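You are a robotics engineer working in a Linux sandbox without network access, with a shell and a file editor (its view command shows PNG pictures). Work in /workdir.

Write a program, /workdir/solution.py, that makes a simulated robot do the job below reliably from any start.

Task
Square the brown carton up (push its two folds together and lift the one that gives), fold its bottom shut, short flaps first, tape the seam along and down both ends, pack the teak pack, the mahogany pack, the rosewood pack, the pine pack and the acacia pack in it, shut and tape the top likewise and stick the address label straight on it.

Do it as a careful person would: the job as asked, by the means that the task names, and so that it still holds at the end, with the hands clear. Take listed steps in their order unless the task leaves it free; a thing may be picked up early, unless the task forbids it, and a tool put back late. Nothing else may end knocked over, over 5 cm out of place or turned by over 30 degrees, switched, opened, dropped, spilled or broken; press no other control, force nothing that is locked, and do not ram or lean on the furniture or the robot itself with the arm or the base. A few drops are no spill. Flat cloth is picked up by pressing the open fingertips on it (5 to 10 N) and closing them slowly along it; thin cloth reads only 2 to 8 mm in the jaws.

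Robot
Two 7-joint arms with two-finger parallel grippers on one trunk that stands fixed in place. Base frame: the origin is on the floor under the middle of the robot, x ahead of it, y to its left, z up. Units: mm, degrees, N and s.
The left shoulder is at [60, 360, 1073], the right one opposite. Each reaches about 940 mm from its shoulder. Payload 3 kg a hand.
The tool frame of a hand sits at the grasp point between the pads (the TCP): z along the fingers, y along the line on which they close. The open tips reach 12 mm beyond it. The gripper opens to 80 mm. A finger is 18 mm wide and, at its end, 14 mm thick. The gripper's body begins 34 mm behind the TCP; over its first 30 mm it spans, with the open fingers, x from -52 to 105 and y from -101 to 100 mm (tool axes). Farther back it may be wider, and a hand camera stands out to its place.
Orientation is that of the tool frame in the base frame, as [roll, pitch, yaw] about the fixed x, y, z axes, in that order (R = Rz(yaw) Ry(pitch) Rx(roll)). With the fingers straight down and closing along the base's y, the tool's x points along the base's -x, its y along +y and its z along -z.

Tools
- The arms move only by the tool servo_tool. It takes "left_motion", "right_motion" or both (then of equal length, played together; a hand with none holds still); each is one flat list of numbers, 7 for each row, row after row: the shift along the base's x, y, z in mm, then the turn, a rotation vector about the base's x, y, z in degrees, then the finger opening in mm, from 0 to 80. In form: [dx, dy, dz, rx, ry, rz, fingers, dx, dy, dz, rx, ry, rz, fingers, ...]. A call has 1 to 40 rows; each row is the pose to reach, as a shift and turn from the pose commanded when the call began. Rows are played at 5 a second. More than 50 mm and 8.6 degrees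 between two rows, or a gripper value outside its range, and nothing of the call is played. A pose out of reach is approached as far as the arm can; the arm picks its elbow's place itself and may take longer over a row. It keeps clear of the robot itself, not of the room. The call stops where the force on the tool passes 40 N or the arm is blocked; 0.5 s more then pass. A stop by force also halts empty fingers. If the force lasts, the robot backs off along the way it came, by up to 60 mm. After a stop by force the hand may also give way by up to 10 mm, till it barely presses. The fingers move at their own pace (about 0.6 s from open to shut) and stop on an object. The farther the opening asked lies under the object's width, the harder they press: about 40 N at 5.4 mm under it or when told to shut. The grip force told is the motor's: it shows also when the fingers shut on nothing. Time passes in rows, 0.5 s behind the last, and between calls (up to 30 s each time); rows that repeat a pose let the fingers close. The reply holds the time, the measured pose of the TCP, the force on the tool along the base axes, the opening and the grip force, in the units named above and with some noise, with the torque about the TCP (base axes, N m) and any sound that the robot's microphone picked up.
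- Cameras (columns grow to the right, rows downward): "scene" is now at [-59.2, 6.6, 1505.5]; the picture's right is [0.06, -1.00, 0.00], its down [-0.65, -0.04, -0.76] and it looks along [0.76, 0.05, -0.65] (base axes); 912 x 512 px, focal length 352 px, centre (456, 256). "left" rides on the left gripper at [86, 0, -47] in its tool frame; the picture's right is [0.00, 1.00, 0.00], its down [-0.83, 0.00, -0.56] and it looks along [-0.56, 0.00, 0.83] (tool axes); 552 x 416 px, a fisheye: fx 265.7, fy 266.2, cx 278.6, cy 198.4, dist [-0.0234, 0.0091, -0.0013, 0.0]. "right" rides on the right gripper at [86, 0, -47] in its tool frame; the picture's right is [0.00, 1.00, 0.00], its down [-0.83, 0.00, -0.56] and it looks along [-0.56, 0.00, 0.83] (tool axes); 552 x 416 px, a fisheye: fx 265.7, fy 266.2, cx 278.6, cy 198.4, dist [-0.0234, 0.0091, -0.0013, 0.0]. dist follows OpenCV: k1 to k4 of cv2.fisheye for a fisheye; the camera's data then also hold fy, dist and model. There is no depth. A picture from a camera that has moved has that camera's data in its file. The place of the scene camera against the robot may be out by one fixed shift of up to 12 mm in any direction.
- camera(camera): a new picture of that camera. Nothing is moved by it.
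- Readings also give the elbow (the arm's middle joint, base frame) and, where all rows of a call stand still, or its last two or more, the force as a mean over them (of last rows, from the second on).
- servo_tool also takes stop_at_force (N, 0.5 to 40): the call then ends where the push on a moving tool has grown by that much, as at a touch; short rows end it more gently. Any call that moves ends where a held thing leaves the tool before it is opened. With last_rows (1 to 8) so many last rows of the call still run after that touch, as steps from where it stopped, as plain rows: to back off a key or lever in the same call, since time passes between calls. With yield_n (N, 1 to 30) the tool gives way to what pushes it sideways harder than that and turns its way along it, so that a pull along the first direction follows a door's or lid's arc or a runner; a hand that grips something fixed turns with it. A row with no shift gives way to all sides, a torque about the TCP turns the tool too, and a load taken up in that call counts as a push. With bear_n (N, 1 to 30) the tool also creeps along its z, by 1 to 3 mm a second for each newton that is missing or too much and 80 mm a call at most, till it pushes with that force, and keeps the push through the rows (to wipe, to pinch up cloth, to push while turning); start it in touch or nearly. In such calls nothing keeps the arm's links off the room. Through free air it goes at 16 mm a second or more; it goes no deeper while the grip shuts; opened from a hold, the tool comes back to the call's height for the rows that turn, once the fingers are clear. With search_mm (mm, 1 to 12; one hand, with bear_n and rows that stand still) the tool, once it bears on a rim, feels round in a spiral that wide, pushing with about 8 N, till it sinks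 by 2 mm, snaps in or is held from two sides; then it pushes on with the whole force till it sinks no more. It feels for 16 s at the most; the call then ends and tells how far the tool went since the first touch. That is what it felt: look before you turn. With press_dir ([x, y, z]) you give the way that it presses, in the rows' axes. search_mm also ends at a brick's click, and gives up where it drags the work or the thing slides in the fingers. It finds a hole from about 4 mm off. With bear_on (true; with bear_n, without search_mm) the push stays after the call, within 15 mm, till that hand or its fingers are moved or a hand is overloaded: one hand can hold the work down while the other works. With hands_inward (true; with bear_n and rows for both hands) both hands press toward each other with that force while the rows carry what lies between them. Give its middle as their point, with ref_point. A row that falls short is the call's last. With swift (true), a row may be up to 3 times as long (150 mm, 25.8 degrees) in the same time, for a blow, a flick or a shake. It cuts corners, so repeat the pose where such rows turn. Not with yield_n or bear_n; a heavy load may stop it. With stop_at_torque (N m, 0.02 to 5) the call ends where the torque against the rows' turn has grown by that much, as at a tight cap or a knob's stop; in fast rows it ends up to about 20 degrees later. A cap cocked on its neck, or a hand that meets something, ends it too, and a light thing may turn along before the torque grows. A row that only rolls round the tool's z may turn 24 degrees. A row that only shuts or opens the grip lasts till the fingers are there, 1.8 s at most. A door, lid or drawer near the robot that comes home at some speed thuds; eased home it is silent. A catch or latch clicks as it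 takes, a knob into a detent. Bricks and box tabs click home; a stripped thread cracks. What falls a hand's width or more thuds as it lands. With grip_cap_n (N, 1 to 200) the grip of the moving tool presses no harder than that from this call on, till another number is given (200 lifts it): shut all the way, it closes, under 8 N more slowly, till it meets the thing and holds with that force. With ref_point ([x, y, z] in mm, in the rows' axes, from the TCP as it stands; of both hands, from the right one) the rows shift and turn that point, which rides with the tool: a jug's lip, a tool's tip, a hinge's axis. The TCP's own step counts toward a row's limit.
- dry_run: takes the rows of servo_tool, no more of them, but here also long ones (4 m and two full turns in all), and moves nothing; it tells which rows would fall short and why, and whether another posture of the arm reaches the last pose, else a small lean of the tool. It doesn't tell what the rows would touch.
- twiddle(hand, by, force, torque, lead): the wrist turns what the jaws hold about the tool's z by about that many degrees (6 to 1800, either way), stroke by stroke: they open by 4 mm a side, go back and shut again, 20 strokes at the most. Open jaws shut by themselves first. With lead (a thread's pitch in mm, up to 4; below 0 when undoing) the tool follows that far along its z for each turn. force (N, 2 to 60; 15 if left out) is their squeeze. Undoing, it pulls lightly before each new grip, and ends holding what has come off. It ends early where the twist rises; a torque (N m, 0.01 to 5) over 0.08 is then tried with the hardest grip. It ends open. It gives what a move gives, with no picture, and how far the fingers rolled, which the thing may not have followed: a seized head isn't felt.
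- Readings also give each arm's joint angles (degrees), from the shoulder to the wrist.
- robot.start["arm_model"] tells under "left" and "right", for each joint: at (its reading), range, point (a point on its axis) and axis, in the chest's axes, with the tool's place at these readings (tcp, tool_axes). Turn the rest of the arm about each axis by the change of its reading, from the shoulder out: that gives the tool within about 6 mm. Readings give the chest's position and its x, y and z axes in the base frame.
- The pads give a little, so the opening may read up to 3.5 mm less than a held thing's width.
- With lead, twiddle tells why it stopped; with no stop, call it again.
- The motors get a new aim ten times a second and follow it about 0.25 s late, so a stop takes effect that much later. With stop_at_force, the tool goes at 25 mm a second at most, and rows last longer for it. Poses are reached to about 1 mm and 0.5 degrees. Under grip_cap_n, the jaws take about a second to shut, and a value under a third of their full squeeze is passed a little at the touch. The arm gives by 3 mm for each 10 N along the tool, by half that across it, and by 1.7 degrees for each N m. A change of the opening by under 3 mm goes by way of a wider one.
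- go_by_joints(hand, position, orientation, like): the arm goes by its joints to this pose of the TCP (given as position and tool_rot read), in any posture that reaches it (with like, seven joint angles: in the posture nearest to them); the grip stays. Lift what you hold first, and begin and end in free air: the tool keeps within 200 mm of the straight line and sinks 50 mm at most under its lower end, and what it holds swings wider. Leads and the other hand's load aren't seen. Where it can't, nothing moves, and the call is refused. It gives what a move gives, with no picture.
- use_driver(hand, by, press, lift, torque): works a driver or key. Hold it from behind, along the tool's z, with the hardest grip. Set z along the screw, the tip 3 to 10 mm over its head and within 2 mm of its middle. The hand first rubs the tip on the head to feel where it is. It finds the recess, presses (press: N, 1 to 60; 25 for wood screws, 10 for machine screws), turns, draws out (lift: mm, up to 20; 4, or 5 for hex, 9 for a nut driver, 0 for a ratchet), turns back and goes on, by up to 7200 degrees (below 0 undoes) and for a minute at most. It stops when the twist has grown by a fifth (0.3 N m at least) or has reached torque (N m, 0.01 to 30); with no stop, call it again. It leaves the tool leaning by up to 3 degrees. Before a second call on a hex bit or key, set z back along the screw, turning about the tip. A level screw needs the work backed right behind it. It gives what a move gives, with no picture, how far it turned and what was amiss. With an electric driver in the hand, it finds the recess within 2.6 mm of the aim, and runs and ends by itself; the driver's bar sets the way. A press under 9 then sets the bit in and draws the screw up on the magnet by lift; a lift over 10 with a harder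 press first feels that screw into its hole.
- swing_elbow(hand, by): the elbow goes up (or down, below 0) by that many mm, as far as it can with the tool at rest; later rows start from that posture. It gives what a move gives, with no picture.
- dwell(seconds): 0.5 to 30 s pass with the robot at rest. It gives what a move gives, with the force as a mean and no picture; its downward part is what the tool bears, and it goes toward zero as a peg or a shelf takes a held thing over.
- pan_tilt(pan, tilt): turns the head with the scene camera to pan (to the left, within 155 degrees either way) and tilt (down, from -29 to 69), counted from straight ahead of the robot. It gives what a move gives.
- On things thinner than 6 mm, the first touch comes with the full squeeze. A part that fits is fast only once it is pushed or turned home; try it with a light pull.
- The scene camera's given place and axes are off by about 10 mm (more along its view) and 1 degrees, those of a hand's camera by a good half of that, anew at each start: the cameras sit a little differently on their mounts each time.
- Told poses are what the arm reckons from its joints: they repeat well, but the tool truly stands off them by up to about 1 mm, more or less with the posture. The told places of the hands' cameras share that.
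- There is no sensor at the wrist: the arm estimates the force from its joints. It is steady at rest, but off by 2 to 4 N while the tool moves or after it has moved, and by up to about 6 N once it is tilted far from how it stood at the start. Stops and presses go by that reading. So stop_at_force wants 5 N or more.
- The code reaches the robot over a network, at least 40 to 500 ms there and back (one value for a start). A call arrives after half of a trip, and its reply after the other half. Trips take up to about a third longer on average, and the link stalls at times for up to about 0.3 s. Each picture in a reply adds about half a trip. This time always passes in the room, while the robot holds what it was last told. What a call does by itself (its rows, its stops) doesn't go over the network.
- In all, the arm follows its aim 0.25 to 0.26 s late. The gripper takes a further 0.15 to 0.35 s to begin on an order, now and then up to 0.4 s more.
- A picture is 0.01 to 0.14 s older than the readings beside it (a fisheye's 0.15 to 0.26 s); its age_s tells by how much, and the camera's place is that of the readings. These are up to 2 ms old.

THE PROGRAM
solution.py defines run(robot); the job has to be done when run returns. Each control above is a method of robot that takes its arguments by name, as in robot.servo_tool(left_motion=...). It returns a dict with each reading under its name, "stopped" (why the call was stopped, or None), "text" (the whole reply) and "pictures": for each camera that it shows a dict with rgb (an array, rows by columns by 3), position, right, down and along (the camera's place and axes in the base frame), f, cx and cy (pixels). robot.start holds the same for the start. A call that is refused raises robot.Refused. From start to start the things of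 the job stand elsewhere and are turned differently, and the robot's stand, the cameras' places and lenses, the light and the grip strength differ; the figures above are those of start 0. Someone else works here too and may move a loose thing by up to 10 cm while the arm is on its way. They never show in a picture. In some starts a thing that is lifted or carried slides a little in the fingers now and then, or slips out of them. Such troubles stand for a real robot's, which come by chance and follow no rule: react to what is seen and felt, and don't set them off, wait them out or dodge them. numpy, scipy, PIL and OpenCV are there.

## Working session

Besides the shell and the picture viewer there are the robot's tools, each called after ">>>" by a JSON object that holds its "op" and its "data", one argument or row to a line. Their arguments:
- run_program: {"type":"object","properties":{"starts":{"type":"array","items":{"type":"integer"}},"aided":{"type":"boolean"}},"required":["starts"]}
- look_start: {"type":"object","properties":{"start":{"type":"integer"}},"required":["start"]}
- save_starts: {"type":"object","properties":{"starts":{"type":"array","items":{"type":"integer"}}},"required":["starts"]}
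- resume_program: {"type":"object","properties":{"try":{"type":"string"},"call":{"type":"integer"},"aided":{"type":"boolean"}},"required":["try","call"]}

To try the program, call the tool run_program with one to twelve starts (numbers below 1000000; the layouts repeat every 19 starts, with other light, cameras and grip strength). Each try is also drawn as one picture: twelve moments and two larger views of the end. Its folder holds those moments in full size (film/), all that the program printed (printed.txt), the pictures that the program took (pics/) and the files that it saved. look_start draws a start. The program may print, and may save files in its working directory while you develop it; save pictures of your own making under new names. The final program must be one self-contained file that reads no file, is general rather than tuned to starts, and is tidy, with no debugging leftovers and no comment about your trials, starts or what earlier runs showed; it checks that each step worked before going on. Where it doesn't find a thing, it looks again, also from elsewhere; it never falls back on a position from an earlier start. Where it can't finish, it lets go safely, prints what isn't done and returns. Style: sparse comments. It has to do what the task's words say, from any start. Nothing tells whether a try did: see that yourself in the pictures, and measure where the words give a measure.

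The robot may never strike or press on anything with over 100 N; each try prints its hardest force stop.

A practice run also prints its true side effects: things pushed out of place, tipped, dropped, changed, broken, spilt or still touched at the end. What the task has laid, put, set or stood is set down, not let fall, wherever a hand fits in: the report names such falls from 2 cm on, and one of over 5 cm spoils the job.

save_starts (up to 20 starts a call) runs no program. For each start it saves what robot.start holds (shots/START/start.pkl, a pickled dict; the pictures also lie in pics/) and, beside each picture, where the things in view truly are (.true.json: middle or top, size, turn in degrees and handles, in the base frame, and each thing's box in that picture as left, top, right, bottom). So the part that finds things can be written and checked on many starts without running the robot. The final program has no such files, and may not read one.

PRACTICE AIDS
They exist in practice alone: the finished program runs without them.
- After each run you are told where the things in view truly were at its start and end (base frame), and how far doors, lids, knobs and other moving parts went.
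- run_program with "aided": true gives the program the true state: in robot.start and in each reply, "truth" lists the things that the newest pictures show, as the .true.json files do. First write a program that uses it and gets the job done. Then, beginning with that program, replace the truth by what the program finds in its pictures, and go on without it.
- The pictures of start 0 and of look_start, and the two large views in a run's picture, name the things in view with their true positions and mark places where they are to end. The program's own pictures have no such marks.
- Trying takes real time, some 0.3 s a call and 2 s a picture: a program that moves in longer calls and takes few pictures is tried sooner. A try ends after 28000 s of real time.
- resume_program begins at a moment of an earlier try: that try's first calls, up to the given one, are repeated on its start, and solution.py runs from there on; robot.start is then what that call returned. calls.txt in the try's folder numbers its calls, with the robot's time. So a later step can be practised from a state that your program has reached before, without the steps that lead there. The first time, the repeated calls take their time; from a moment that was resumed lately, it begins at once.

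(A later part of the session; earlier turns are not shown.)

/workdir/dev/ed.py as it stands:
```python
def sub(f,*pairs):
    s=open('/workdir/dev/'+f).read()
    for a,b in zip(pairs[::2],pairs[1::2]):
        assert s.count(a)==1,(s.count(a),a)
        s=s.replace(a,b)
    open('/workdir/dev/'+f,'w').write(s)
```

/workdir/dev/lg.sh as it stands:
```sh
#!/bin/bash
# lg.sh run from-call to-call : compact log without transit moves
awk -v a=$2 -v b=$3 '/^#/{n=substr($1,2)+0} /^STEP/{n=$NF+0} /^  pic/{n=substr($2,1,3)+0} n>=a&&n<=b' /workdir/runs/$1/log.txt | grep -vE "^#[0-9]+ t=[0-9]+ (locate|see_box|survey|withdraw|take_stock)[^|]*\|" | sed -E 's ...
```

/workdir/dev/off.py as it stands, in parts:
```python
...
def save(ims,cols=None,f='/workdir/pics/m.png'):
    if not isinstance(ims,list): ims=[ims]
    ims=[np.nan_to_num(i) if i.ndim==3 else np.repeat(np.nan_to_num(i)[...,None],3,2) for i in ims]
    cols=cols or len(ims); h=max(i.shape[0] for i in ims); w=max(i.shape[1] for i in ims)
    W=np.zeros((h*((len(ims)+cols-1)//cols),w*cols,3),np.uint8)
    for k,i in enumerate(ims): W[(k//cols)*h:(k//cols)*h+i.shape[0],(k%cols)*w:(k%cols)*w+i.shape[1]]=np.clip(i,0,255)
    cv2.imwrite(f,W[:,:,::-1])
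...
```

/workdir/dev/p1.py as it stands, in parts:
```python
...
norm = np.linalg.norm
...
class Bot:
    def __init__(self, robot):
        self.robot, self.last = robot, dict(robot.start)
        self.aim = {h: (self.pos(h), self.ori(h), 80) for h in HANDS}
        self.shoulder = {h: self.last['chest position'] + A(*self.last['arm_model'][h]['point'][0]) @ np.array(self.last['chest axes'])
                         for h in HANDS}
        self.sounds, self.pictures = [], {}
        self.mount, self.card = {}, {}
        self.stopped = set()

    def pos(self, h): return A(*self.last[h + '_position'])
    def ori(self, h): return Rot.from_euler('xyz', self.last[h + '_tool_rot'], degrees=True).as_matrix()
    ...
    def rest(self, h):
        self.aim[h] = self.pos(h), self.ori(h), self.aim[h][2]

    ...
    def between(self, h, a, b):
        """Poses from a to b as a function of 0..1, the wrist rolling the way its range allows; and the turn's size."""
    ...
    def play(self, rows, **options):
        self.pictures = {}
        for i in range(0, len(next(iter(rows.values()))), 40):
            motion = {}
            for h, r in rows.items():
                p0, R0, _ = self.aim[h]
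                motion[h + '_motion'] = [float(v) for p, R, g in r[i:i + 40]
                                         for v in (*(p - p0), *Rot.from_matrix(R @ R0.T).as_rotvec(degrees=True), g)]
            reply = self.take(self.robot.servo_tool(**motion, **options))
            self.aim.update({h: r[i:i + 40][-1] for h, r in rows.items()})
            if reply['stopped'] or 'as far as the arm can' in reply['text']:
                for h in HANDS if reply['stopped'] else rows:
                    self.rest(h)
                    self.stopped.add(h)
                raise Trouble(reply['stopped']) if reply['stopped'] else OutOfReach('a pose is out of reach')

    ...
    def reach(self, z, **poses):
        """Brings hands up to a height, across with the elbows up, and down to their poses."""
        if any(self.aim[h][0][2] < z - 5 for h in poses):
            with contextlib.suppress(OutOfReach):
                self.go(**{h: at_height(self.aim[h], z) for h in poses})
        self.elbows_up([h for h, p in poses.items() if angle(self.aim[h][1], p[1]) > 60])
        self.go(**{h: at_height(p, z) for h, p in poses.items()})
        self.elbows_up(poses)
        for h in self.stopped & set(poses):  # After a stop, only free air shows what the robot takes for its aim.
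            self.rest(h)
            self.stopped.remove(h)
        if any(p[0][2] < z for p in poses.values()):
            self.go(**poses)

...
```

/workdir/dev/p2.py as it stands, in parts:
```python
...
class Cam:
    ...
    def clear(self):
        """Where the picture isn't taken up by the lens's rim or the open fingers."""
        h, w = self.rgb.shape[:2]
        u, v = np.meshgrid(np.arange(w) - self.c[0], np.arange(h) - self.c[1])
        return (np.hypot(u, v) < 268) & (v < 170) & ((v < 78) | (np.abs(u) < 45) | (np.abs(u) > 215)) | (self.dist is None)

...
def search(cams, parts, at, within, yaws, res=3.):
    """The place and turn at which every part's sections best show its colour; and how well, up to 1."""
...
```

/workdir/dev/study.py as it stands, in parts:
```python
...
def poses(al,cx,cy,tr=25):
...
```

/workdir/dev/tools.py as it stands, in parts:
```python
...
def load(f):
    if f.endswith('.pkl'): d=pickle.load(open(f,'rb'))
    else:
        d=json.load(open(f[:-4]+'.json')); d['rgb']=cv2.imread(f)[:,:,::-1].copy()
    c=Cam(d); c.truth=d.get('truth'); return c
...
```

```bash
cd /workdir/dev; grep -nE "^#(77[0-9]|78[0-9]|79[0-9]) |find tape|!!" ../runs/075_start538/log.txt | tail -32 | cut -c1-260; echo; grep -E "^#(13[7-9]|14[0-5]) " ../runs/075_start535/log.txt | cut -c1-200; ./lg.sh 075_start544 388 410 170
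```

```text
25:  find tape gun x6 NONE (first shape: score 0.08 fit 0.15) [848.  182.8] -75
26:  find tape gun/lying x6 score 0.93 fit 0.92 [ 742.9 -362.9] 5.0
125:  find tape gun/lying x1 score 0.92 fit 0.90 [ 742.2 -362.9] 4.8
137:  find tape gun/lying x1 score 0.92 fit 0.92 [ 741.6 -323.3] 6.1
208:  find tape gun/lying x1 score 0.92 fit 0.90 [ 738.9 -323.1] 4.8
500:  find tape gun/lying x1 score 0.94 fit 0.94 [ 742.5 -322.3] 4.6
569:  find tape gun/lying x1 score 0.93 fit 0.92 [ 739.5 -321.7] 4.9
642:#771 t=1290 locate:680<see_gun:974 | r [ 700. -326.  928.] g[-0.1  0.3 -0.4] F[-2.  0.  1.] 79.6/0 q[  1  25   2 105  -1  48  -1]
644:  find tape gun/lying x1 score 0.95 fit 0.92 [ 739.6 -322.3] 4.9
645:#773 t=1292 slide_gun:983<tidy:1172 | r [ 700. -326.  950.] g[-0.6  0.3 -0.3] F[-1.  1. -1.] 79.6/0 q[  1  23   2 105  -1  51  -1]
646:#774 t=1294 slide_gun:983<tidy:1172 | r [ 774. -310.  949.] g[-0.1  0.2 -0.8] F[-1.  1. -0.] 36.4/0 q[ 2 36  1 83 -1 59  0]
647:#776 t=1295 slide_gun:983<tidy:1172 | r [ 774. -309.  866.] g[-0.3  0.4 -0.1] F[-1.  0. -0.] 36.4/0 q[ 2 43  1 85 -1 51  1]
648:#777 t=1297 slide_gun:984<tidy:1172 | r [ 774. -310.  814.] g[-0.6  0.1  0. ] F[-2.  1.  1.] 36.4/0 q[ 2 48  1 84 -1 47  1]
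649:#778 t=1299 bear:1086<slide_gun:985 | r [ 774. -310.  806.] g[0.  0.2 3.7] F[-5.  0.  8.] 36.4/0 q[ 2 49  1 84 -1 46  1]
650:  !! stopped in row 5 (right hand): the force on the tool passed its limit at 40 N (the readings are from after the stop); the commanded pose is now the measured one ['stopped in row 5 (right hand): the force on the tool passed its limit at 40 N (the readi
651:#779 t=1300 slide_gun:986<tidy:1172 | r [ 775. -320.  806.] g[0. 0. 0.] F[-1.  1.  2.] 36.0/0 q[ 2 49  1 84 -1 46  0]
653:#780 t=1301 withdraw:627 | l [ 430.  470. 1100.] g[0.  0.1 0. ] F[ 0. -0.  2.] 79.9/0 q[-14 -29  -2 144  -1  66 -15]
654:#781 t=1303 withdraw:627 | r [ 776. -320. 1029.] g[ 0.6  0.5 -0.7] F[-1. -0. -1.] 36.4/0 q[ 1 32  1 77 -1 69  0]
655:#782 t=1306 withdraw:629 | r [ 432. -469. 1099.] g[ 1.5  0.8 -0.7] F[-2.  2.  0.] 79.9/0 q[ -8 -30  -7 143  -3  65 -13]
657:#784 t=1310 locate:680<see_gun:974 | r [ 700. -328.  952.] g[-1.1 -2.   1.7] F[-2.  1. -1.] 79.9/0 q[  1  23   1 105  -1  51  -1]
658:#786 t=1313 locate:680<see_gun:974 | r [ 700. -326.  928.] g[-1.1 -0.4  0.3] F[-2. -1.  0.] 79.9/0 q[  1  24   1 106  -1  48  -1]
660:  find tape gun/lying x1 score 0.91 fit 0.83 [ 739.3 -329.6] 4.8
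661:#788 t=1314 slide_gun:983<tidy:1172 | r [ 700. -326.  950.] g[-1.1 -0.8 -0.1] F[-2.  0. -1.] 79.9/0 q[  1  23   1 105  -1  51  -1]
662:#789 t=1315 slide_gun:983<tidy:1172 | r [ 772. -317.  950.] g[-1.4 -0.3  0.4] F[-2. -1. -1.] 36.0/0 q[ 2 36  1 84 -1 59  0]
663:#791 t=1317 slide_gun:983<tidy:1172 | r [ 773. -318.  868.] g[-0.5 -0.6  1.3] F[-2.  0.  1.] 36.0/0 q[ 2 42  1 85 -1 51  0]
664:#792 t=1318 slide_gun:984<tidy:1172 | r [ 774. -318.  815.] g[ 0.1 -0.5  0.8] F[-2.  1.  2.] 36.0/0 q[ 2 47  1 85 -1 47  1]
665:#793 t=1320 bear:1086<slide_gun:985 | r [ 774. -318.  806.] g[-0.4 -0.4  3.7] F[-2.  0.  7.] 36.0/0 q[ 2 48  1 84 -1 46  1]
666:#794 t=1323 slide_gun:986<tidy:1172 | r [ 777. -351.  806.] g[-0.2 -0.3  3.9] F[-2.  2.  5.] 36.0/0 q[ 0 49  1 84 -1 46 -1]
667:#795 t=1324 slide_gun:987<tidy:1172 | r [ 777. -351.  867.] g[-0.9 -1.   0.3] F[-1.  1. -0.] 36.0/0 q[ 0 43  1 85 -1 51 -1]
668:#796 t=1326 tidy:1173 | r [ 776. -351. 1031.] g[-1.3 -0.8  1.2] F[-1.  1. -0.] 36.0/0 q[ 0 32  1 77  0 69 -2]
669:#797 t=1328 tidy:1173 | r [ 429. -470. 1101.] g[-1.  -0.2  1. ] F[-2.  0. -0.] 79.9/0 q[ -9 -30  -6 144  -3  66 -13]

#137 t=270 slide_gun:983<ready_gun:1075 | r [ 728. -270.  950.] g[-0.6  0.1 -0.4] F[-0.  1. -3.] 79.6/0 q[ 17  29 -11  96   7  55  -3]
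#138 t=271 slide_gun:983<ready_gun:1075 | r [ 801. -252.  950.] g[-0.2  0.3 -0.3] F[-0. -1. -2.] 36.4/0 q[ 15  44 -10  71   7  65  -3]
#140 t=273 slide_gun:983<ready_gun:1075 | r [ 800. -252.  866.] g[-0.5 -0.1  0. ] F[-0. -0.  0.] 36.4/0 q[14 50 -9 73  8 57 -3]
#141 t=275 slide_gun:984<ready_gun:1075 | r [ 800. -253.  816.] g[-0.5 -0.4  1. ] F[-0.  1.  0.] 36.4/0 q[14 54 -8 72  8 53 -4]
#142 t=277 bear:1086<slide_gun:985 | r [ 801. -251.  806.] g[-0.4  0.8  3.9] F[-4.  2.  8.] 36.4/0 q[14 55 -8 72  8 52 -3]
#143 t=278 slide_gun:986<ready_gun:1075 | r [ 806. -249.  806.] g[0. 0. 0.] F[-2. -0.  1.] 36.4/0 q[14 57 -8 70  8 53 -3]
#144 t=279 withdraw:627 | l [ 585.  154. 1085.] g[0. 0. 0.] F[ 1. -0. -1.] 79.6/0 q[ 11   0   9 117   4  59 -44]
#145 t=281 withdraw:627 | r [ 805. -250. 1029.] g[-0.1 -0.7 -0.9] F[ 0.  0. -0.] 36.4/0 q[13 42 -8 62  6 75 -2]
 pic 391l locate:681 
 find mahogany/lying x1 score 0.84 fit 0.89 [794.2 278 ] 70.2
#393 t=748 move_pack:1322 | l [794 277 975] g[-0.2 -0.7 -0.1] F[-0 -1 1] 66.0/0
#395 t=751 move_pack:1322 | l [795 278 865] g[0.4 0.1 0.2] F[-0 -1 -1] 66.0/0
 pic 396l move_pack:1323 
 find mahogany/lying x1 score 0.90 fit 0.60 [794.2 277.9] 70.6
#397 t=753 move_pack:1327 | l [795 278 795] g[0.5 -0.2 0 ] F[-0 -0 -0] 66.0/0
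 !! stopped in row 1 (left hand): the force on the tool changed by as much as was asked; the commanded pose now lies on the row's line, as far along as the tool got ["sto
#398 t=755 move_pack:1328 | l [795 278 780] g[0 0 0] F[0 -1 2] 66.0/0
TROUBLE Trouble("stopped in row 1 (left hand): the force on the tool changed by as much as was asked; the commanded pose now lies on the row's line, as far along as the t
STEP pack ('mahogany',) call 403
#406 t=770 see_carton:694 | l [591 147 1086] g[-0.1 0.3 0.6] F[-1 -1 0] 80.0/0 | r [591 -195 1087] g[-0.4 -0.7 1 ] F[0 0 -1] 80.0/0
 pic 409l see_carton:695 
 find box/85 x2 score 0.65 fit 0.64 [679.9 -24 ] 89.7
```

```bash
cd /workdir/dev; ./lg.sh 075_start544 409 430 170; ./lg.sh 075_start535 715 740 170; cat > pv.py <<'E'
import sys, pickle, numpy as np
from PIL import Image
ims=[]
for a in sys.argv[1:]:
    p=pickle.load(open('/workdir/runs/'+a+'.pkl','rb')); ims.append(p['rgb'])
n=len(ims); c=min(n,3) if n!=4 else 2; r=-(-n//c)
h,w=ims[0].shape[:2]
M=np.zeros((r*h,c*w,3),np.uint8)
for i,m in enumerate(ims): M[i//c*h:i//c*h+h,i%c*w:i%c*w+w]=m[:h,:w]
Image.fromarray(M).save('/workdir/pics/m.png')
E
grep "pic.*taped" ../runs/075_start535/log.txt
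```

```text
 pic 409l see_carton:695 
 find box/85 x2 score 0.65 fit 0.64 [679.9 -24 ] 89.7
#412 t=778 see_pack:1285 | r [431 -469 1100] g[0.9 1.2 -0.3] F[0 1 -1] 80.0/0
 pic 416l locate:681 
 find mahogany/lying x1 score 0.84 fit 0.87 [725.6 268 ] 65.6
 pic 419l locate:681 
 find mahogany/lying x1 score 0.82 fit 0.88 [725.3 268.1] 65.8
 pic 422l locate:681 
 find mahogany/lying x1 score 0.82 fit 0.88 [725.2 268.1] 65.8
#424 t=792 move_pack:1322 | l [725 268 975] g[0.2 0.3 0.2] F[-1 -1 0] 66.0/0
#426 t=795 move_pack:1322 | l [725 268 866] g[-0 0.2 0.7] F[-0 -1 0] 66.0/0
 pic 427l move_pack:1323 
 find mahogany/lying x1 score 0.86 fit 0.58 [725.2 267.9] 65.9
#428 t=797 move_pack:1327 | l [726 268 796] g[0.3 0.3 1.1] F[-0 -2 1] 66.0/0
#429 t=799 move_pack:1328 | l [725 268 766] g[-0 0.5 0.5] F[0 -0 1] 66.0/0
#430 t=801 move_pack:1329 | l [725 268 766] g[-0.1 0.6 0.5] F[-0 -1 0] 45.6/32
#715 t=1251 bear:1086 | r [361 -45 866] g[-3.5 -0.5 -1.2] F[-4 -3 -5] 22.0/36 heard: rip
#716 t=1254 lay_strip:1110 | r [361 -46 829] g[-3.4 -0.7 -0.9] F[-6 -0 -2] 22.0/36 heard: rip, rip
#717 t=1256 lay_strip:1112 | r [426 -40 933] g[-1.6 -0.5 -0.7] F[-2 -3 -7] 22.0/36
#718 t=1258 lay_strip:1115 | r [444 -38 944] g[-3 -0 -0.8] F[-2 -2 -7] 22.0/36
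#719 t=1259 lay_strip:1115 | r [452 -37 947] g[-3.5 -0.1 -0.8] F[-6 -1 -2] 22.0/36 heard: snap
#720 t=1261 lay_strip:1118 | r [597 -136 1074] g[-2.1 -0.8 -1 ] F[-1 0 -6] 22.0/36
#721 t=1266 tape:1149 | r [647 -328 860] g[-2.6 0.4 -0.3] F[-1 0 -4] 22.0/36
#722 t=1267 tape:1150 | l [680 41 974] g[-0.6 -0.2 0.2] F[-1 -1 -1] 60.0/0
#723 t=1269 tape:1151 | r [746 -275 818] g[-1.8 -0.3 -1.4] F[-0 -1 -5] 22.0/36
#724 t=1271 put_gun:1014 | r [746 -275 784] g[-1.6 -0.5 -1.2] F[-1 1 -4] 22.0/36
#725 t=1273 put_gun:1016 | r [746 -276 770] g[-1.4 -0.7 -0.4] F[1 -1 -1] 22.0/36
#726 t=1275 put_gun:1017 | r [746 -276 769] g[-1.5 -0.7 -0.8] F[1 -0 3] 50.0/0
#727 t=1276 put_gun:1019 | r [745 -275 829] g[-2.7 -0.3 -0.9] F[-1 0 -3] 50.0/0
#728 t=1277 taped:1160 | l [680 40 974] g[-0.6 -0.5 0.1] F[1 -1 -1] 60.0/0 | r [745 -275 952] g[-2.1 0 -1.7] F[0 3 1] 50.0/0
#730 t=1282 taped:1160 | l [429 469 1100] g[-1.4 -0.8 0.5] F[-0 -1 -1] 80.0/0 | r [515 -33 998] g[-2.4 0.7 -1 ] F[-1 -1 0] 80.0/0
 pic 733r taped:1161 
STEP spin (364.0,) call 733
#735 t=1288 see_carton:694 | l [585 150 1087] g[-1.5 -1.4 1.2] F[-1 1 -1] 80.0/0 | r [584 -189 1084] g[-2.7 -0.1 -1.2] F[-1 2 -2] 80.0/0
 pic 738l see_carton:695 
 find box/3 x2 score 0.84 fit 0.87 [675.5 -18.7] 4.9
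#740 t=1293 spin:893 | l [665 94 889] g[-0.6 -0.7 0.4] F[0 0 -1] 70.0/0 | r [683 -132 887] g[-2.3 -0.4 -1.7] F[-0 -2 -1] 70.0/0
  pic 215r taped:1161<tape:1156 
  pic 297r taped:1161<tape:1156 
  pic 674r taped:1161<tape:1156 
  pic 733r taped:1161<tape:1156 
  pic 814r taped:1161<tape:1156 
```

```bash
cd /workdir/dev; python3 pv.py 075_start535/674r 075_start535/733r 075_start535/814r 075_start535/297r
```

```text
(no output)
```

View /workdir/pics/m.png

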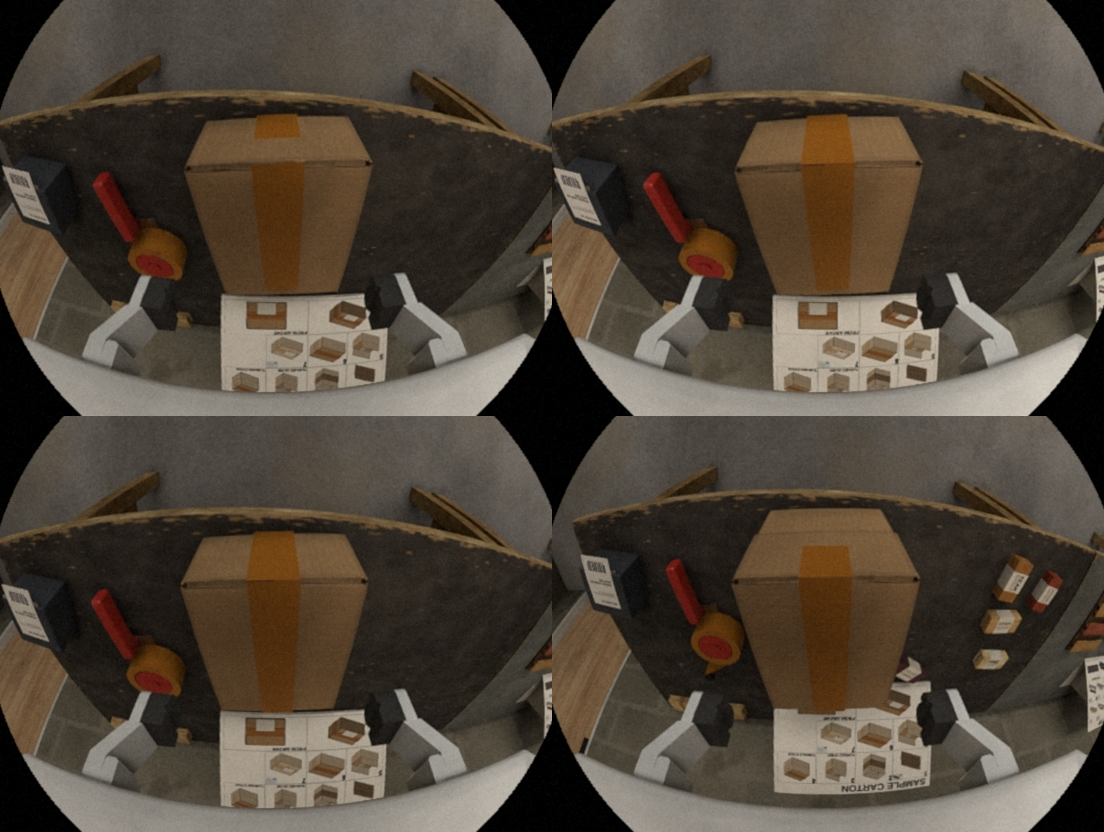

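```bash
cd /workdir/dev; cat > bias.py <<'E'
import re, sys, glob, numpy as np
np.set_printoptions(precision=1, suppress=True, linewidth=200)
for d in sorted(glob.glob('/workdir/runs/07[25]_*')):
    txt=open(d+'/log.txt').read().split('\n')
    out=[]; seg={'l':[],'r':[]}
    def flush(tag):
        global seg
        out.append('%s l%s r%s'%(tag,*[np.mean(seg[k],0) if seg[k] else '-' for k in 'lr'])); seg={'l':[],'r':[]}
    for l in txt:
        if l.startswith('  !!'): flush('')
        m=re.match(r'#(\d+) t=\d+ (\w+):',l)
        if m and m[2] in('locate','see_carton','taped','see_pack','take_stock'):
            for k,g in re.findall(r'\| (\w) \[[^]]*\] g\[([^]]*)\]',l): seg[k].append([float(v) for v in g.split()])
    flush('')
    print(d[-3:], ' !! '.join(out))
E
python3 bias.py; grep -E "^#(14[3-9]|15[0-9]) " ../runs/075_start535/log.txt | cut -c1-220
```

```text
494  l[ 0.5  0.  -0.1] r[-0.1 -0.  -0.3]
495  l[ 0.   0.1 -0.1] r[-0.1 -0.4 -0.3] !!  l[ 0.2 -0.7 -0.1] r[-0.1 -0.1 -0.2] !!  l[-0.1  0.5  0.6] r[-0.3 -0.3  0.2]
496  l[-0.   0.  -0.2] r[ 0.1  0.1 -0.2] !!  l[-0.2 -0.8 -0.2] r[ 0.2 -0.2 -0.2] !!  l- r[0. 0. 0.] !!  l- r- !!  l[-0.9  0.3 -0.2] r[-0.8 -0.9  1.4] !!  l- r[0. 0. 0.] !!  l- r- !!  l[-0.8 -0.3 -0.8] r[ 0.1 -1.  -0.2] !!  l- r[0. 0. 0.] !!  l- r- !!  l[-0.4 -0.5  0. ] r[ 0.1  0.4 -0.4] !!  l- r[0. 0. 0.] !!  l- r- !!  l[-1.   0.3 -0.1] r[0.5 0.3 0.2] !!  l- r[0. 0. 0.] !!  l- r- !!  l- r-
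498  l[-0.  -0.  -0.1] r[ 0.1  0.  -0.2] !!  l[0.1 0.8 0.6] r[ 0.1 -0.4  0.9] !!  l[-0.4 -0.3 -0. ] r[-0.8  0.4 -0.6] !!  l[ 0.  -0.1  0. ] r[0.2 0.4 0.4]
501  l[-0.1 -0.2 -0.2] r[-0.   0.3 -0.5]
503  l[-0.2  0.1  0.1] r[ 0.1 -0.1 -0.4]
504  l[0.1 0.2 0.1] r[-0.1 -0.  -0.1] !!  l[-0.1 -0.5 -0. ] r[ 0.3 -0.7 -0.1] !!  l[-0.3  0.2 -0.1] r[ 0.  -1.   0.5] !!  l[ 0.4  0.2 -0.1] r[ 0.2 -0.5 -0.3]
505  l[-0.4  0.2 -0.6] r[ 0.  -0.4 -0.2] !!  l[-0.  -0.1  0.3] r[ 0.3  1.2 -1. ]
507  l[ 0.   0.2 -0.2] r[-0.1 -0.  -0.3] !!  l[ 0.1 -0.2  0.2] r[-0.2  0.1 -0. ] !!  l[-0.  -0.3 -0.1] r[-0.2  0.3  0.3] !!  l[0.  0.6 0.2] r[ 0.2 -0.4  0.1] !!  l[-0.1  0.  -0.7] r[ 0.2  0.1 -0.2] !!  l[-0.4  0.1  0.1] r[ 0.7 -0.2  0.2] !!  l[0.  0.1 0.1] r[-0.1  0.1  0.4] !!  l- r-
508  l[ 0.1  0.  -0.3] r[-0.1 -0.  -0.3]
510  l[-0.2 -0.2  0. ] r[-0.3  0.1 -0.5]
512  l[-0.2 -0.2 -0.2] r[-0.5  0.1 -0.3]
533  l[ 0.   0.2 -0.1] r[-0.2  0.3 -0.6]
534  l[-0.3 -0.1  0.1] r[ 0.1  0.3 -0.3] !!  l[ 0.6  0.  -0.3] r[ 0.1 -0.7  0.2]
535  l[ 0.2  0.2 -0.1] r[-0.1  0.2  0.1] !!  l[-1.  -0.5  0.6] r[-1.7 -0.3 -0.9]
537  l[ 0.2 -0.2 -0.3] r[-0.1 -0.  -0.3]
538  l[-0.2 -0.  -0.1] r[ 0.1 -0.1 -0.3] !!  l- r[-1.1 -1.2  1. ]
540  l[-0.6 -0.4 -0.4] r[-0.   0.1 -0.3]
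542  l[-0.1  0.  -0.3] r[ 0.  -0.1 -0.6]
544  l[ 0.3  0.1 -0.3] r[ 0.   0.1 -0.2] !!  l[-0.4  0.1  0.2] r[ 0.4  0.6 -0.9]
545  l[-0.2 -0.   0. ] r[-0.1  0.  -0.3] !!  l[-0.1 -0.4  0.2] r[ 0.3  0.  -0.7]
547  l[-0.  -0.1  0. ] r[ 0.2  0.1 -0.3] !!  l[-0.8  0.5  0.1] r[-0.5  0.2 -0.1] !!  l[-0.1  0.2  0.4] r[-0.2  0.1 -0.1] !!  l[ 0.2 -0.2  0.2] r[ 0.2 -0.1 -0.1]
548  l[-0.2 -0.1  0.2] r[ 0.4  0.3 -0.5]
549  l[-0.4  0.1 -0. ] r[ 0.2  0.5 -0.6]
#143 t=278 slide_gun:986<ready_gun:1075 | r [ 806. -249.  806.] g[0. 0. 0.] F[-2. -0.  1.] 36.4/0 q[14 57 -8 70  8 53 -3]
#144 t=279 withdraw:627 | l [ 585.  154. 1085.] g[0. 0. 0.] F[ 1. -0. -1.] 79.6/0 q[ 11   0   9 117   4  59 -44]
#145 t=281 withdraw:627 | r [ 805. -250. 1029.] g[-0.1 -0.7 -0.9] F[ 0.  0. -0.] 36.4/0 q[13 42 -8 62  6 75 -2]
#147 t=286 withdraw:629 | l [ 431.  470. 1100.] g[ 1.1  0.1 -0.5] F[ 1. -1.  0.] 79.6/0 q[-11 -29  -4 143  -2  66 -14] | r [ 432. -470. 1100.] g[1.9 0.2 0.2] F[-2.  0. -1.] 80.0/0 q[  5 -31 -19 143 -10  67  -7]
#152 t=293 see_carton:694<see_box:705 | l [ 584.  153. 1087.] g[-1.2  0.1  1. ] F[ 0.  0. -1.] 79.6/0 q[ 12   0   8 117   4  58 -43] | r [ 584. -188. 1086.] g[-1.8 -1.  -0.1] F[ 0. -1. -1.] 80.0/0 q[ 11  -2   5 119   4  
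#157 t=298 locate:680<see_gun:974 | r [ 725. -272.  950.] g[-2.8 -1.3  0.3] F[-0.  0. -0.] 80.0/0 q[ 9 28 -2 96  1 55  0]
#159 t=300 locate:680<see_gun:974 | r [ 726. -272.  928.] g[-1.8 -1.2 -0.1] F[-1. -0. -1.] 80.0/0 q[ 9 30 -2 97  1 52  0]
```

```bash
cd /workdir/dev; python3 - <<'E'
from ed import sub
sub('p1.py', "        self.stopped = set()\n", "        self.since_stop = {}\n",
 "                    self.stopped.add(h)\n", "                    self.since_stop[h] = 0\n",
 """        for h in self.stopped & set(poses):  # After a stop, only free air shows what the robot takes for its aim.
            self.rest(h)
            self.stopped.remove(h)
""", """        for h in self.since_stop.keys() & poses.keys():  # After a stop, the robot's aim is the mean of the readings in free air.
            self.since_stop[h] += 1
            towards, _ = self.between(h, self.aim[h], (self.pos(h), self.ori(h), self.aim[h][2]))
            self.aim[h] = towards(1 / self.since_stop[h])
""")
E
grep -n "stopped\|since_stop" p1.py p3.py mock.py scan2.py mkr.py drop.py | cut -c1-160
for d in ../runs/06[2-9]_* ../runs/07[0-5]_*; do [ -f $d/log.txt ] && grep -A1 "!!.*held thing left" $d/log.txt | grep "^#" | sed -E "s/^/${d#../runs/} /; s/ g\[.*//"; done
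```

```text
p1.py:97:        self.since_stop = {}
p1.py:175:            if reply['stopped'] or 'as far as the arm can' in reply['text']:
p1.py:176:                for h in HANDS if reply['stopped'] else rows:
p1.py:178:                    self.since_stop[h] = 0
p1.py:179:                raise Trouble(reply['stopped']) if reply['stopped'] else OutOfReach('a pose is out of reach')
p1.py:203:        for h in self.since_stop.keys() & poses.keys():  # After a stop, the robot's aim is the mean of the readings in free air.
p1.py:204:            self.since_stop[h] += 1
p1.py:206:            self.aim[h] = towards(1 / self.since_stop[h])
mock.py:33:        r={'time':s.t,'stopped':None,'text':text,'pictures':{}}
062_start400 #167 t=336 tape:1006 | r [ 778. -154.  801.]
062_start402 #385 t=637 stow:1135<move_pack:1124 | l [686.  33. 974.]
062_start402 #596 t=988 tape:992 | r [ 660. -272. 1072.]
062_start403 #413 t=723 stow:1135<move_pack:1124 | l [701.  -3. 975.]
062_start413 #695 t=1213 tape:992 | r [ 773. -374.  830.]
067_start420 #598 t=1015 tape:1065 | r [ 767.   18. 1087.]
067_start424 #494 t=981 stow:1233<move_pack:1222 | l [811. 198. 974.]
067_start424 #697 t=1365 tape:1060 | r [ 707. -335.  829.]
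067_start424 #815 t=1598 tape:1065 | r [ 641.  -23. 1086.]
067_start427 #358 t=612 stow:1233<move_pack:1222 | l [686.  -9. 975.]
067_start434 #547 t=916 stow:1233<move_pack:1222 | l [673.  90. 975.]
067_start436 #758 t=1424 tape:1075 | r [ 780. -263.  793.]
067_start436 #759 t=1425 withdraw:596 | l [682.  41. 973.]
068_start446 #194 t=360 put_gun:998<tape:1120 | r [ 732. -257.  819.]
068_start448 #406 t=721 enter:1293<stow:1299 | l [815. 217. 975.]
068_start453 #168 t=326 tape:1117 | r [ 661. -255. 1168.]
068_start454 #822 t=1556 enter:1293<stow:1299 | l [741. 131. 974.]
069_start459 #157 t=286 tape:1109 | r [ 749. -275.  829.]
069_start460 #207 t=376 tape:1122 | r [ 777. -354.  854.]
069_start463 #404 t=833 deposit:1341<regrip:1408 | l [704.  14. 786.]
069_start464 #702 t=1181 tape:1110 | r [ 749. -267.  833.]
069_start468 #159 t=278 tape:1110 | r [ 777. -282.  834.]
069_start471 #594 t=943 move_pack:1301<pack:1281 | l [821. 252. 815.]
069_start471 #633 t=997 enter:1312<stow:1318 | l [725.  45. 974.]
071_start477 #208 t=373 put_gun:1014<tape:1152 | r [ 725. -253.  819.]
071_start477 #304 t=502 tape:1144 | r [ 645.  -31. 1151.]
071_start477 #693 t=1101 move_pack:1331<pack:1311 | l [625. 455. 815.]
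071_start477 #981 t=1581 tape:1139 | r [ 724. -251.  838.]
071_start480 #524 t=872 enter:1342<stow:1348 | l [829. 352. 975.]
071_start481 #244 t=426 tape:1139 | r [ 650. -270.  860.]
071_start481 #900 t=1415 tape:1149 | r [ 647.  -46. 1070.]
071_start487 #398 t=712 move_pack:1331<pack:1311 | l [795. 278. 814.]
071_start489 #281 t=485 tape:1149 | r [ 653. -225. 1024.]
071_start489 #345 t=594 tip_gun:1058<ready_gun:1071 | r [ 637. -387.  898.]
071_start490 #242 t=505 tape:1149 | r [ 655. -197. 1122.]
072_start495 #144 t=288 tape:1139 | r [ 774. -154.  829.]
072_start495 #698 t=1269 tape:1139 | r [ 772. -153.  828.]
072_start496 #246 t=422 tape:1139 | r [ 650. -308.  860.]
072_start498 #147 t=288 tape:1139 | r [ 777. -354.  828.]
072_start498 #648 t=1128 tape:1138 | r [ 777. -352.  828.]
072_start504 #262 t=533 tape:1151 | r [ 781. -310.  821.]
072_start504 #599 t=1146 move_pack:1331<pack:1311 | r [ 795. -137.  815.]
072_start504 #636 t=1208 enter:1342<stow:1348 | r [ 796. -136.  976.]
072_start507 #159 t=288 tape:1140 | l [ 586.  282. 1085.]
075_start534 #594 t=962 tape:1139 | r [ 684. -298.  861.]
075_start545 #452 t=734 enter:1343<stow:1349 | l [718. 419. 975.]
075_start547 #171 t=323 put_gun:1014<tape:1152 | r [ 825. -243.  819.]
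075_start547 #473 t=749 enter:1343<stow:1349 | l [822. 381. 975.]
075_start547 #531 t=826 enter:1343<stow:1349 | l [699.  30. 976.]
```

```bash
cd /workdir/dev; cat drop.py; ./lg.sh 075_start547 528 580 150 | grep -E "find|STEP|regrip|deposit|shove|draw_back|!!|topple|draw_in|swing" | cut -c1-150; for d in ../runs/06[89]_* ../runs/07[125]_*; do n=$(grep -c "regrip:" $d/log.txt); [ $n -gt 0 ] && echo $d $n; done; ls ../runs/071_start475 | grep -v "pk"
```

```text
# ---- dev only: lets go of a carried thing on purpose, to exercise the recovery
_D = {'rng': None, 'gun': 0, 'pack': 0}
_RATE = {'gun': .02, 'pack': .04}
_MOST = {'gun': 2, 'pack': 2}
_play2 = Bot.play
def _dropping(b, rows, **o):
    if _D['rng'] is None:
        _D['rng'] = np.random.default_rng(int(abs(b.last['left_position'][0] * 1000 + b.last['right_position'][1] * 10)))
        _D['early'] = _D['rng'].random() < .35
    f, names = sys._getframe(1), []
    while f: names.append(f.f_code.co_name); f = f.f_back
    kind = 'gun' if 'tape' in names and not {'lay_strip', 'ready_gun'} & set(names) and (_D['early'] or b.last['time'] > 750) else 'pack' if 'move_pack' in names and 'regrip' not in names else None
    for h, r in rows.items():
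        if kind and len(rows) == 1 and b.holds(h) and r[-1][2] == 0 and _D[kind] < _MOST[kind]:
            for k in range(len(r)):
                if r[k][0][2] > (965 if kind == 'pack' else 950) and norm(r[k][0] - (r[k - 1] if k else b.aim[h])[0]) > 4 and _D['rng'].random() < _RATE[kind]:
                    _D[kind] += 1
                    _play2(b, {h: r[:k + 1] + [(*r[k][:2], 80)] * 4}, **o)
                    _play2(b, {h: [(*r[k][:2], 0)] * 2})
                    L('  FORCED DROP', kind, r[k][0].round(), _who()); print('t=%.0f #%d forced drop of %s at %s' % (b.last['time'], _S['n'], kind, r[k][0].round()))
                    b.sounds.append('thud')
                    raise Trouble('')
    return _play2(b, rows, **o)
Bot.play = _dropping
 !! stopped in row 10 (left hand): the held thing left the tool; the commanded pose is now the measured one ['stopped in row 10 (left hand): the held 
STEP pack ('pine',) call 536
 find box/85 x2 score 0.37 fit 0.66 [676.5 -25.4] 88.3
 find pine x1 NONE (first shape: score 0.19 fit 0.52) [703.5 -118.4] -2
 find pine/lying x1 score 0.77 fit 0.71 [730.1 200.4] 40.3
 find pine/lying x1 score 0.77 fit 0.69 [730.2 200.6] 41.2
 find box/85 x2 score 0.37 fit 0.65 [676.5 -25.5] 88.2
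#567 t=871 swing:858 | l [590 -22 968] g[0.5 0.5 0.2] F[1 -1 2] 43.6/0 | r [430 -470 1100] g[0 -0.4 0.2] F[0 -0 1] 80.0/0
#570 t=875 swing:858 | l [590 -23 949] g[0.2 -0.3 0.5] F[-0 -0 2] 43.6/0 | r [431 -470 1100] g[0.8 -0.5 0.4] F[-0 0 2] 80.0/0
#571 t=876 swing:859 | l [590 -23 909] g[0.5 -0.1 0.4] F[0 0 2] 43.6/0
#572 t=878 swing:860 | l [590 -23 909] g[0.6 -0.1 0.4] F[-1 0 3] 3.1/41
#573 t=879 swing:863 | l [588 -40 909] g[0 0.2 -0.6] F[0 1 1] 3.1/41
#574 t=881 swing:864 | l [588 -40 909] g[0.1 0.1 -0.1] F[1 -0 1] 44.4/0
#575 t=882 swing:865 | l [588 -40 970] g[-0.2 -0.2 0.3] F[1 -1 1] 44.4/0
../runs/068_start438 29
../runs/068_start443 21
../runs/068_start450 21
../runs/068_start454 21
../runs/069_start457 22
../runs/069_start460 21
../runs/069_start463 20
../runs/069_start464 21
../runs/069_start470 10
../runs/069_start471 10
../runs/069_start473 11
../runs/071_start475 10
../runs/071_start485 11
../runs/071_start487 11
../runs/071_start488 11
../runs/071_start489 24
calls.txt
film
film.png
log.txt
pics
printed.txt
solution.py
```

```bash
cd /workdir/dev; for s in 475 487 488; do echo == $s; cat ../runs/071_start$s/printed.txt | cut -c1-150; n=$(grep -m1 "regrip:" ../runs/071_start$s/log.txt | sed -E 's/^#([0-9]+).*/\1/'); ./lg.sh 071_start$s $((n-8)) $((n+26)) 190 | grep -E "pic|find|regrip|deposit|shove|!!|draw_back"; done
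```

```text
== 475
t=731 #429 forced drop of pack at [702.  13. 975.]
t=860 #508 forced drop of pack at [740.  84. 975.]
t=914 #549 pack: it is nowhere to be seen
t=966 #590 pack: it is nowhere to be seen
t=1020 #631 pack: it is nowhere to be seen
t=1073 #672 pack: it is nowhere to be seen
t=1125 #713 pack: it is nowhere to be seen
Stopped: it is nowhere to be seen. Not done: pack the pine pack; pack the acacia pack; bring the carton to the middle; fold the top's short flaps; tur
#453 t=767 draw_back:1440 | r [701 -33 795] g[0.4 0.1 0 ] F[2 -1 -0] 80.0/0
#454 t=769 draw_back:1441 | r [701 -34 787] g[0.4 -0.1 4.3] F[-0 -2 9] 79.6/0
#455 t=772 draw_back:1442 | r [701 -44 784] g[0.3 0.2 1.4] F[3 -1 5] 29.6/0
#456 t=775 draw_back:1443 | r [701 -28 975] g[-0.4 0.1 -0.3] F[1 -2 -0] 29.6/0
 pic 457r see_inside:1397 back B 90.1; back T -1.4; front T -1.5; in [677.0, -27.0, 748.0] 88.0; left wall 89.3; ma [704.0, 70.0, 761.0] 179.0 0; ro [700.0, -18.0, 758.0] -2.0 0; te [700.0, 
 find rosewood/28.0 x1 score 0.88 fit 0.83 [699.8 -18.1] -2.3 err [-0.2 -0.1] -0.3
#462 t=788 regrip:1450 | r [702 -18 774] g[0 0.5 0.4] F[2 -0 1] 80.0/0
#463 t=790 regrip:1451 | r [702 -18 774] g[0 0.2 0.2] F[2 -0 0] 45.6/25
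#464 t=792 regrip:1453 | r [701 -18 814] g[-0.7 -0.2 -0.3] F[1 -1 0] 45.6/25
#465 t=793 deposit:1372 | r [707 -28 785] g[0.1 0 -0.6] F[0 0 1] 45.6/25
#466 t=795 deposit:1373 | r [708 -28 774] g[0.4 0.2 0.2] F[0 1 0] 45.6/25
#467 t=796 deposit:1375 | r [708 -28 774] g[0.5 0.3 0.2] F[0 1 2] 57.7/0
#468 t=798 deposit:1379 | r [707 -28 975] g[-0.2 -0.2 0.3] F[0 -0 0] 57.7/0
 pic 469r see_inside:1397 back B 90.0; back T -1.4; front T -1.4; in [677.0, -27.0, 748.0] 88.0; left wall 89.3; ma [704.0, 70.0, 761.0] 179.0 0; ro [706.0, -28.0, 758.0] -2.0 0; te [700.0, 
 find rosewood/28.0 x1 score 0.92 fit 0.87 [705.9 -27.9] -2.3 err [-0.1 0.1] -0.3
 pic 475l see_carton:695 back T -1.4; front T -1.4; in [677.0, -27.0, 748.0] 88.0; left B 89.8; left wall 89.3; ma [704.0, 70.0, 761.0] 179.0 0; right B 89.8; ro [706.0, -28.0, 758.0] -2.0 0
 find box/85 x2 score 0.44 fit 0.68 [677.7 -27.5] 87.6 err [0.7 -0.5] -0.4
 pic 482l locate:681 back B 90.0; back T -1.4; front T -1.4; in [677.0, -27.0, 748.0] 88.0; ma [704.0, 70.0, 761.0] 179.0 0; right B 89.8; ro [706.0, -28.0, 758.0] -2.0 0; te [700.0, -121.0,
 find pine/lying x1 score 0.65 fit 0.71 [914.4 256.2] 43.3 err [-0.6 0.2] 0.3
== 487
t=712 #398 pack: stopped in row 5 (left hand): the held thing left the tool; the comman
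t=778 #440 forced drop of pack at [697.   1. 975.]
t=906 #516 forced drop of pack at [766. 178. 975.]
t=1322 #762 forced drop of gun at [ 658. -213. 1005.]
The carton is packed, taped and labelled.
 pic 452r see_carton:695 back T -0.5; in [678.0, -22.0, 748.0] 90.0; left B 89.9; left wall 89.2; ma [696.0, 2.0, 760.0] -9.0 5; right B 89.9; te [703.0, -114.0, 761.0] 0.0 0
 find box/85 x2 score 0.49 fit 0.75 [677.7 -20.2] 90.0 err [-0.3 1.8] -0.0
 pic 459r see_inside:1397 back B 90.1; back T -0.5; in [678.0, -22.0, 748.0] 90.0; left wall 89.2; ma [696.0, 2.0, 760.0] -9.0 5; te [703.0, -114.0, 761.0] 0.0 0
 find mahogany/28.0 x1 score 0.93 fit 1.00 [696 1.1] -8.9 err [0 -0.9] 0.1
#464 t=820 regrip:1450 | r [700 1 774] g[0.7 0.8 -0.2] F[2 -0 -0] 79.9/0
#465 t=822 regrip:1451 | r [700 1 774] g[0.7 0.8 0.1] F[1 -0 -1] 45.6/44
#466 t=823 regrip:1453 | r [700 1 813] g[0.5 0.8 -0.6] F[-0 0 -2] 45.6/43
#467 t=825 deposit:1372 | r [709 6 787] g[0.9 0.2 0.6] F[0 -0 -0] 45.6/43
#468 t=827 deposit:1373 | r [709 7 774] g[0.9 1.1 0.5] F[1 0 1] 45.6/43
#469 t=828 deposit:1375 | r [708 7 774] g[0.6 0.8 -0.2] F[0 0 -0] 58.5/0
#470 t=829 deposit:1377 | r [708 7 795] g[0.2 0.8 -0.4] F[1 -0 -0] 58.5/0
#471 t=831 shove:1387 | r [705 -39 795] g[0.4 0.6 0.1] F[0 0 0] 0.0/34
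#472 t=833 shove:1388 | r [705 -2 774] g[0.5 0.7 0.2] F[1 -1 -2] 0.0/34
#473 t=836 shove:1389 | r [705 -2 774] g[0.4 0.7 0.2] F[1 -0 -2] 79.9/0
#474 t=838 shove:1390 | r [705 -20 776] g[0.6 0.7 0.1] F[0 -1 -1] 59.8/0
#475 t=840 deposit:1379 | r [708 -20 976] g[0.2 0.7 0.5] F[1 0 -0] 59.8/0
 pic 476r see_inside:1397 back B 90.0; back T -1.4; front T -1.5; in [676.0, -20.0, 748.0] 90.0; left wall 89.2; ma [703.0, 76.0, 761.0] 0.0 0; te [702.0, -113.0, 761.0] 0.0 0
 find mahogany/28.0 x1 score 0.92 fit 0.97 [703.5 77.1] 0.5 err [0.5 1.1] 0.5
 pic 482l see_carton:695 back T -1.4; front T -1.5; in [676.0, -20.0, 748.0] 90.0; left B 89.8; left wall 89.2; ma [703.0, 76.0, 761.0] 0.0 0; right B 89.8; te [702.0, -113.0, 761.0] 0.0 0
 find box/85 x2 score 0.55 fit 0.67 [676 -18.9] 90.4 err [0 1.1] 0.4
== 488
t=736 #413 forced drop of pack at [690. 116. 975.]
The carton is packed, taped and labelled.
 pic 425r see_carton:695 back T -0.7; in [678.0, 116.0, 748.0] 90.0; left B 89.9; left wall 89.5; ma [687.0, 116.0, 758.0] 1.0 0; right B 89.9; te [702.0, 21.0, 761.0] 0.0 0
 find box/85 x2 score 0.56 fit 0.67 [677.7 115.6] 90.2 err [-0.3 -0.4] 0.2
 pic 432l see_inside:1397 back B 90.2; back T -0.7; in [678.0, 116.0, 748.0] 90.0; left wall 89.5; ma [687.0, 116.0, 758.0] 1.0 0; te [702.0, 21.0, 761.0] 0.0 0
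 find mahogany/28.0 x1 score 0.90 fit 1.00 [687 116.2] 1.1 err [-0 0.2] 0.1
#437 t=775 regrip:1450 | l [700 117 774] g[0.6 0.4 0 ] F[1 -0 1] 80.0/0
#438 t=777 regrip:1451 | l [700 117 774] g[0.6 0.4 0.2] F[1 -1 5] 45.2/34
#439 t=778 regrip:1453 | l [700 117 813] g[0.3 0.5 -0.7] F[2 -2 0] 45.2/34
#440 t=780 deposit:1372 | l [709 137 785] g[0.4 0.7 -1.1] F[2 -1 1] 45.2/34
#441 t=782 deposit:1373 | l [710 137 777] g[1.4 0 3.3] F[-1 1 8] 45.2/34
#442 t=783 deposit:1375 | l [710 137 777] g[1.3 -0.1 3.4] F[1 1 1] 58.5/0
#443 t=785 deposit:1377 | l [709 137 795] g[0.6 0.6 0.3] F[0 -0 0] 58.5/0
#444 t=788 shove:1387 | l [700 90 795] g[0.6 0.5 -0.3] F[2 -1 1] 0.0/27
#445 t=790 shove:1388 | l [699 135 774] g[-0.2 0.4 0 ] F[0 -2 1] 0.0/26
#446 t=793 shove:1389 | l [701 135 774] g[1 0.4 0 ] F[1 -2 1] 80.0/0
#447 t=794 shove:1390 | l [700 116 775] g[0.7 0.3 -0.6] F[1 0 1] 60.1/0
#448 t=796 deposit:1379 | l [709 116 975] g[0.1 0.1 -0.4] F[-0 -1 1] 60.1/0
 pic 449l see_inside:1397 back B 90.1; back T -1.4; front T -1.3; in [676.0, 116.0, 748.0] 90.0; left wall 89.5; ma [691.0, 212.0, 761.0] 2.0 0; te [700.0, 22.0, 761.0] 0.0 0
 find mahogany/28.0 x1 score 0.89 fit 0.97 [693.1 214 ] 2.3 err [2.1 2 ] 0.3
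 pic 455l see_carton:695 back T -1.4; front T -1.3; in [676.0, 116.0, 748.0] 90.0; left B 89.8; left wall 89.5; ma [691.0, 212.0, 761.0] 2.0 0; right B 89.8; te [700.0, 22.0, 761.0] 0.0 0
 find box/85 x2 score 0.62 fit 0.67 [676.2 116 ] 89.8 err [0.2 0 ] -0.2
```

```bash
cd /workdir/dev; cat > moved.py <<'E'
import re, glob, numpy as np
for d in sorted(glob.glob('/workdir/runs/06[27]_*')+glob.glob('/workdir/runs/07[25]_*')):
    last={}; out=[]; call=0; touched=set()
    try: lines=open(d+'/log.txt').read().split('\n')
    except OSError: continue
    for l in lines:
        m=re.match(r'#(\d+) t=\d+ (\w+):',l)
        if m:
            call=int(m[1]); f=l.split('|')[0]
            if re.search('squeeze|lift_fold|roll|swing|spin',f): last.pop('carton',0); last.pop('box',0)
            if re.search('_gun:|tape:',f) and 'locate' not in f: last.pop('tape gun',0)
            if re.search('draw_in|enter|topple',f): touched.add('p')
        m=re.match(r'  find ([\w ]+)/(\S+) x\d+ score (\S+) fit \S+ \[\s*(\S+)\s+(\S+)\s*\]',l)
        if m and float(m[3])>.55 and not re.match(r'\d+\.0|stuck',m[2]):
            k,p=m[1],np.array([float(m[4]),float(m[5])])
            if k in last and np.linalg.norm(p-last[k])>25 and not('p' in touched and k==cur): out.append('%s #%d %s->%s'%(k,call,last[k].round(),p.round()))
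            last[k]=p
            if k not in('box','carton'): cur=k; touched.clear()
    if out: print(d[-12:], '; '.join(out)[:300])
E
python3 moved.py
```

```text
062_start399 carton #21 [689.  -5.]->[708.  11.]; box #721 [676. -21.]->[604. -27.]
062_start403 carton #21 [670. -70.]->[695. -61.]
062_start404 carton #21 [700. -15.]->[730. -22.]
062_start406 acacia #538 [763. 575.]->[833. 511.]
062_start411 carton #20 [671. -19.]->[676.   7.]
062_start413 pine #467 [872. 298.]->[825. 301.]
067_start418 carton #21 [696. -10.]->[708.  12.]
067_start419 rosewood #432 [752. 440.]->[810. 370.]
067_start420 carton #21 [683.  27.]->[713.  42.]
067_start424 teak #373 [582. 299.]->[572. 234.]
067_start427 teak #374 [674. 444.]->[680. 151.]
067_start431 carton #21 [708. 157.]->[730. 130.]
067_start434 acacia #564 [686. 232.]->[682. 181.]
067_start435 carton #21 [757. -46.]->[729. -72.]; rosewood #429 [780. 192.]->[684. 264.]
072_start495 pine #479 [942. 470.]->[823. 454.]
072_start496 label #832 [ 670. -447.]->[ 942. -128.]
072_start498 carton #21 [678. -84.]->[695. -58.]
072_start507 carton #20 [756. 128.]->[730. 130.]
072_start508 carton #21 [701. -67.]->[674. -93.]
072_start510 label #20 [965. 149.]->[ 846. -535.]
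075_start533 carton #20 [675. 156.]->[680. 130.]; pine #455 [942. 472.]->[823. 455.]
075_start542 teak #351 [621. 258.]->[682. 268.]
075_start544 mahogany #414 [794. 278.]->[726. 268.]
075_start549 carton #21 [748. -92.]->[730. -70.]
```

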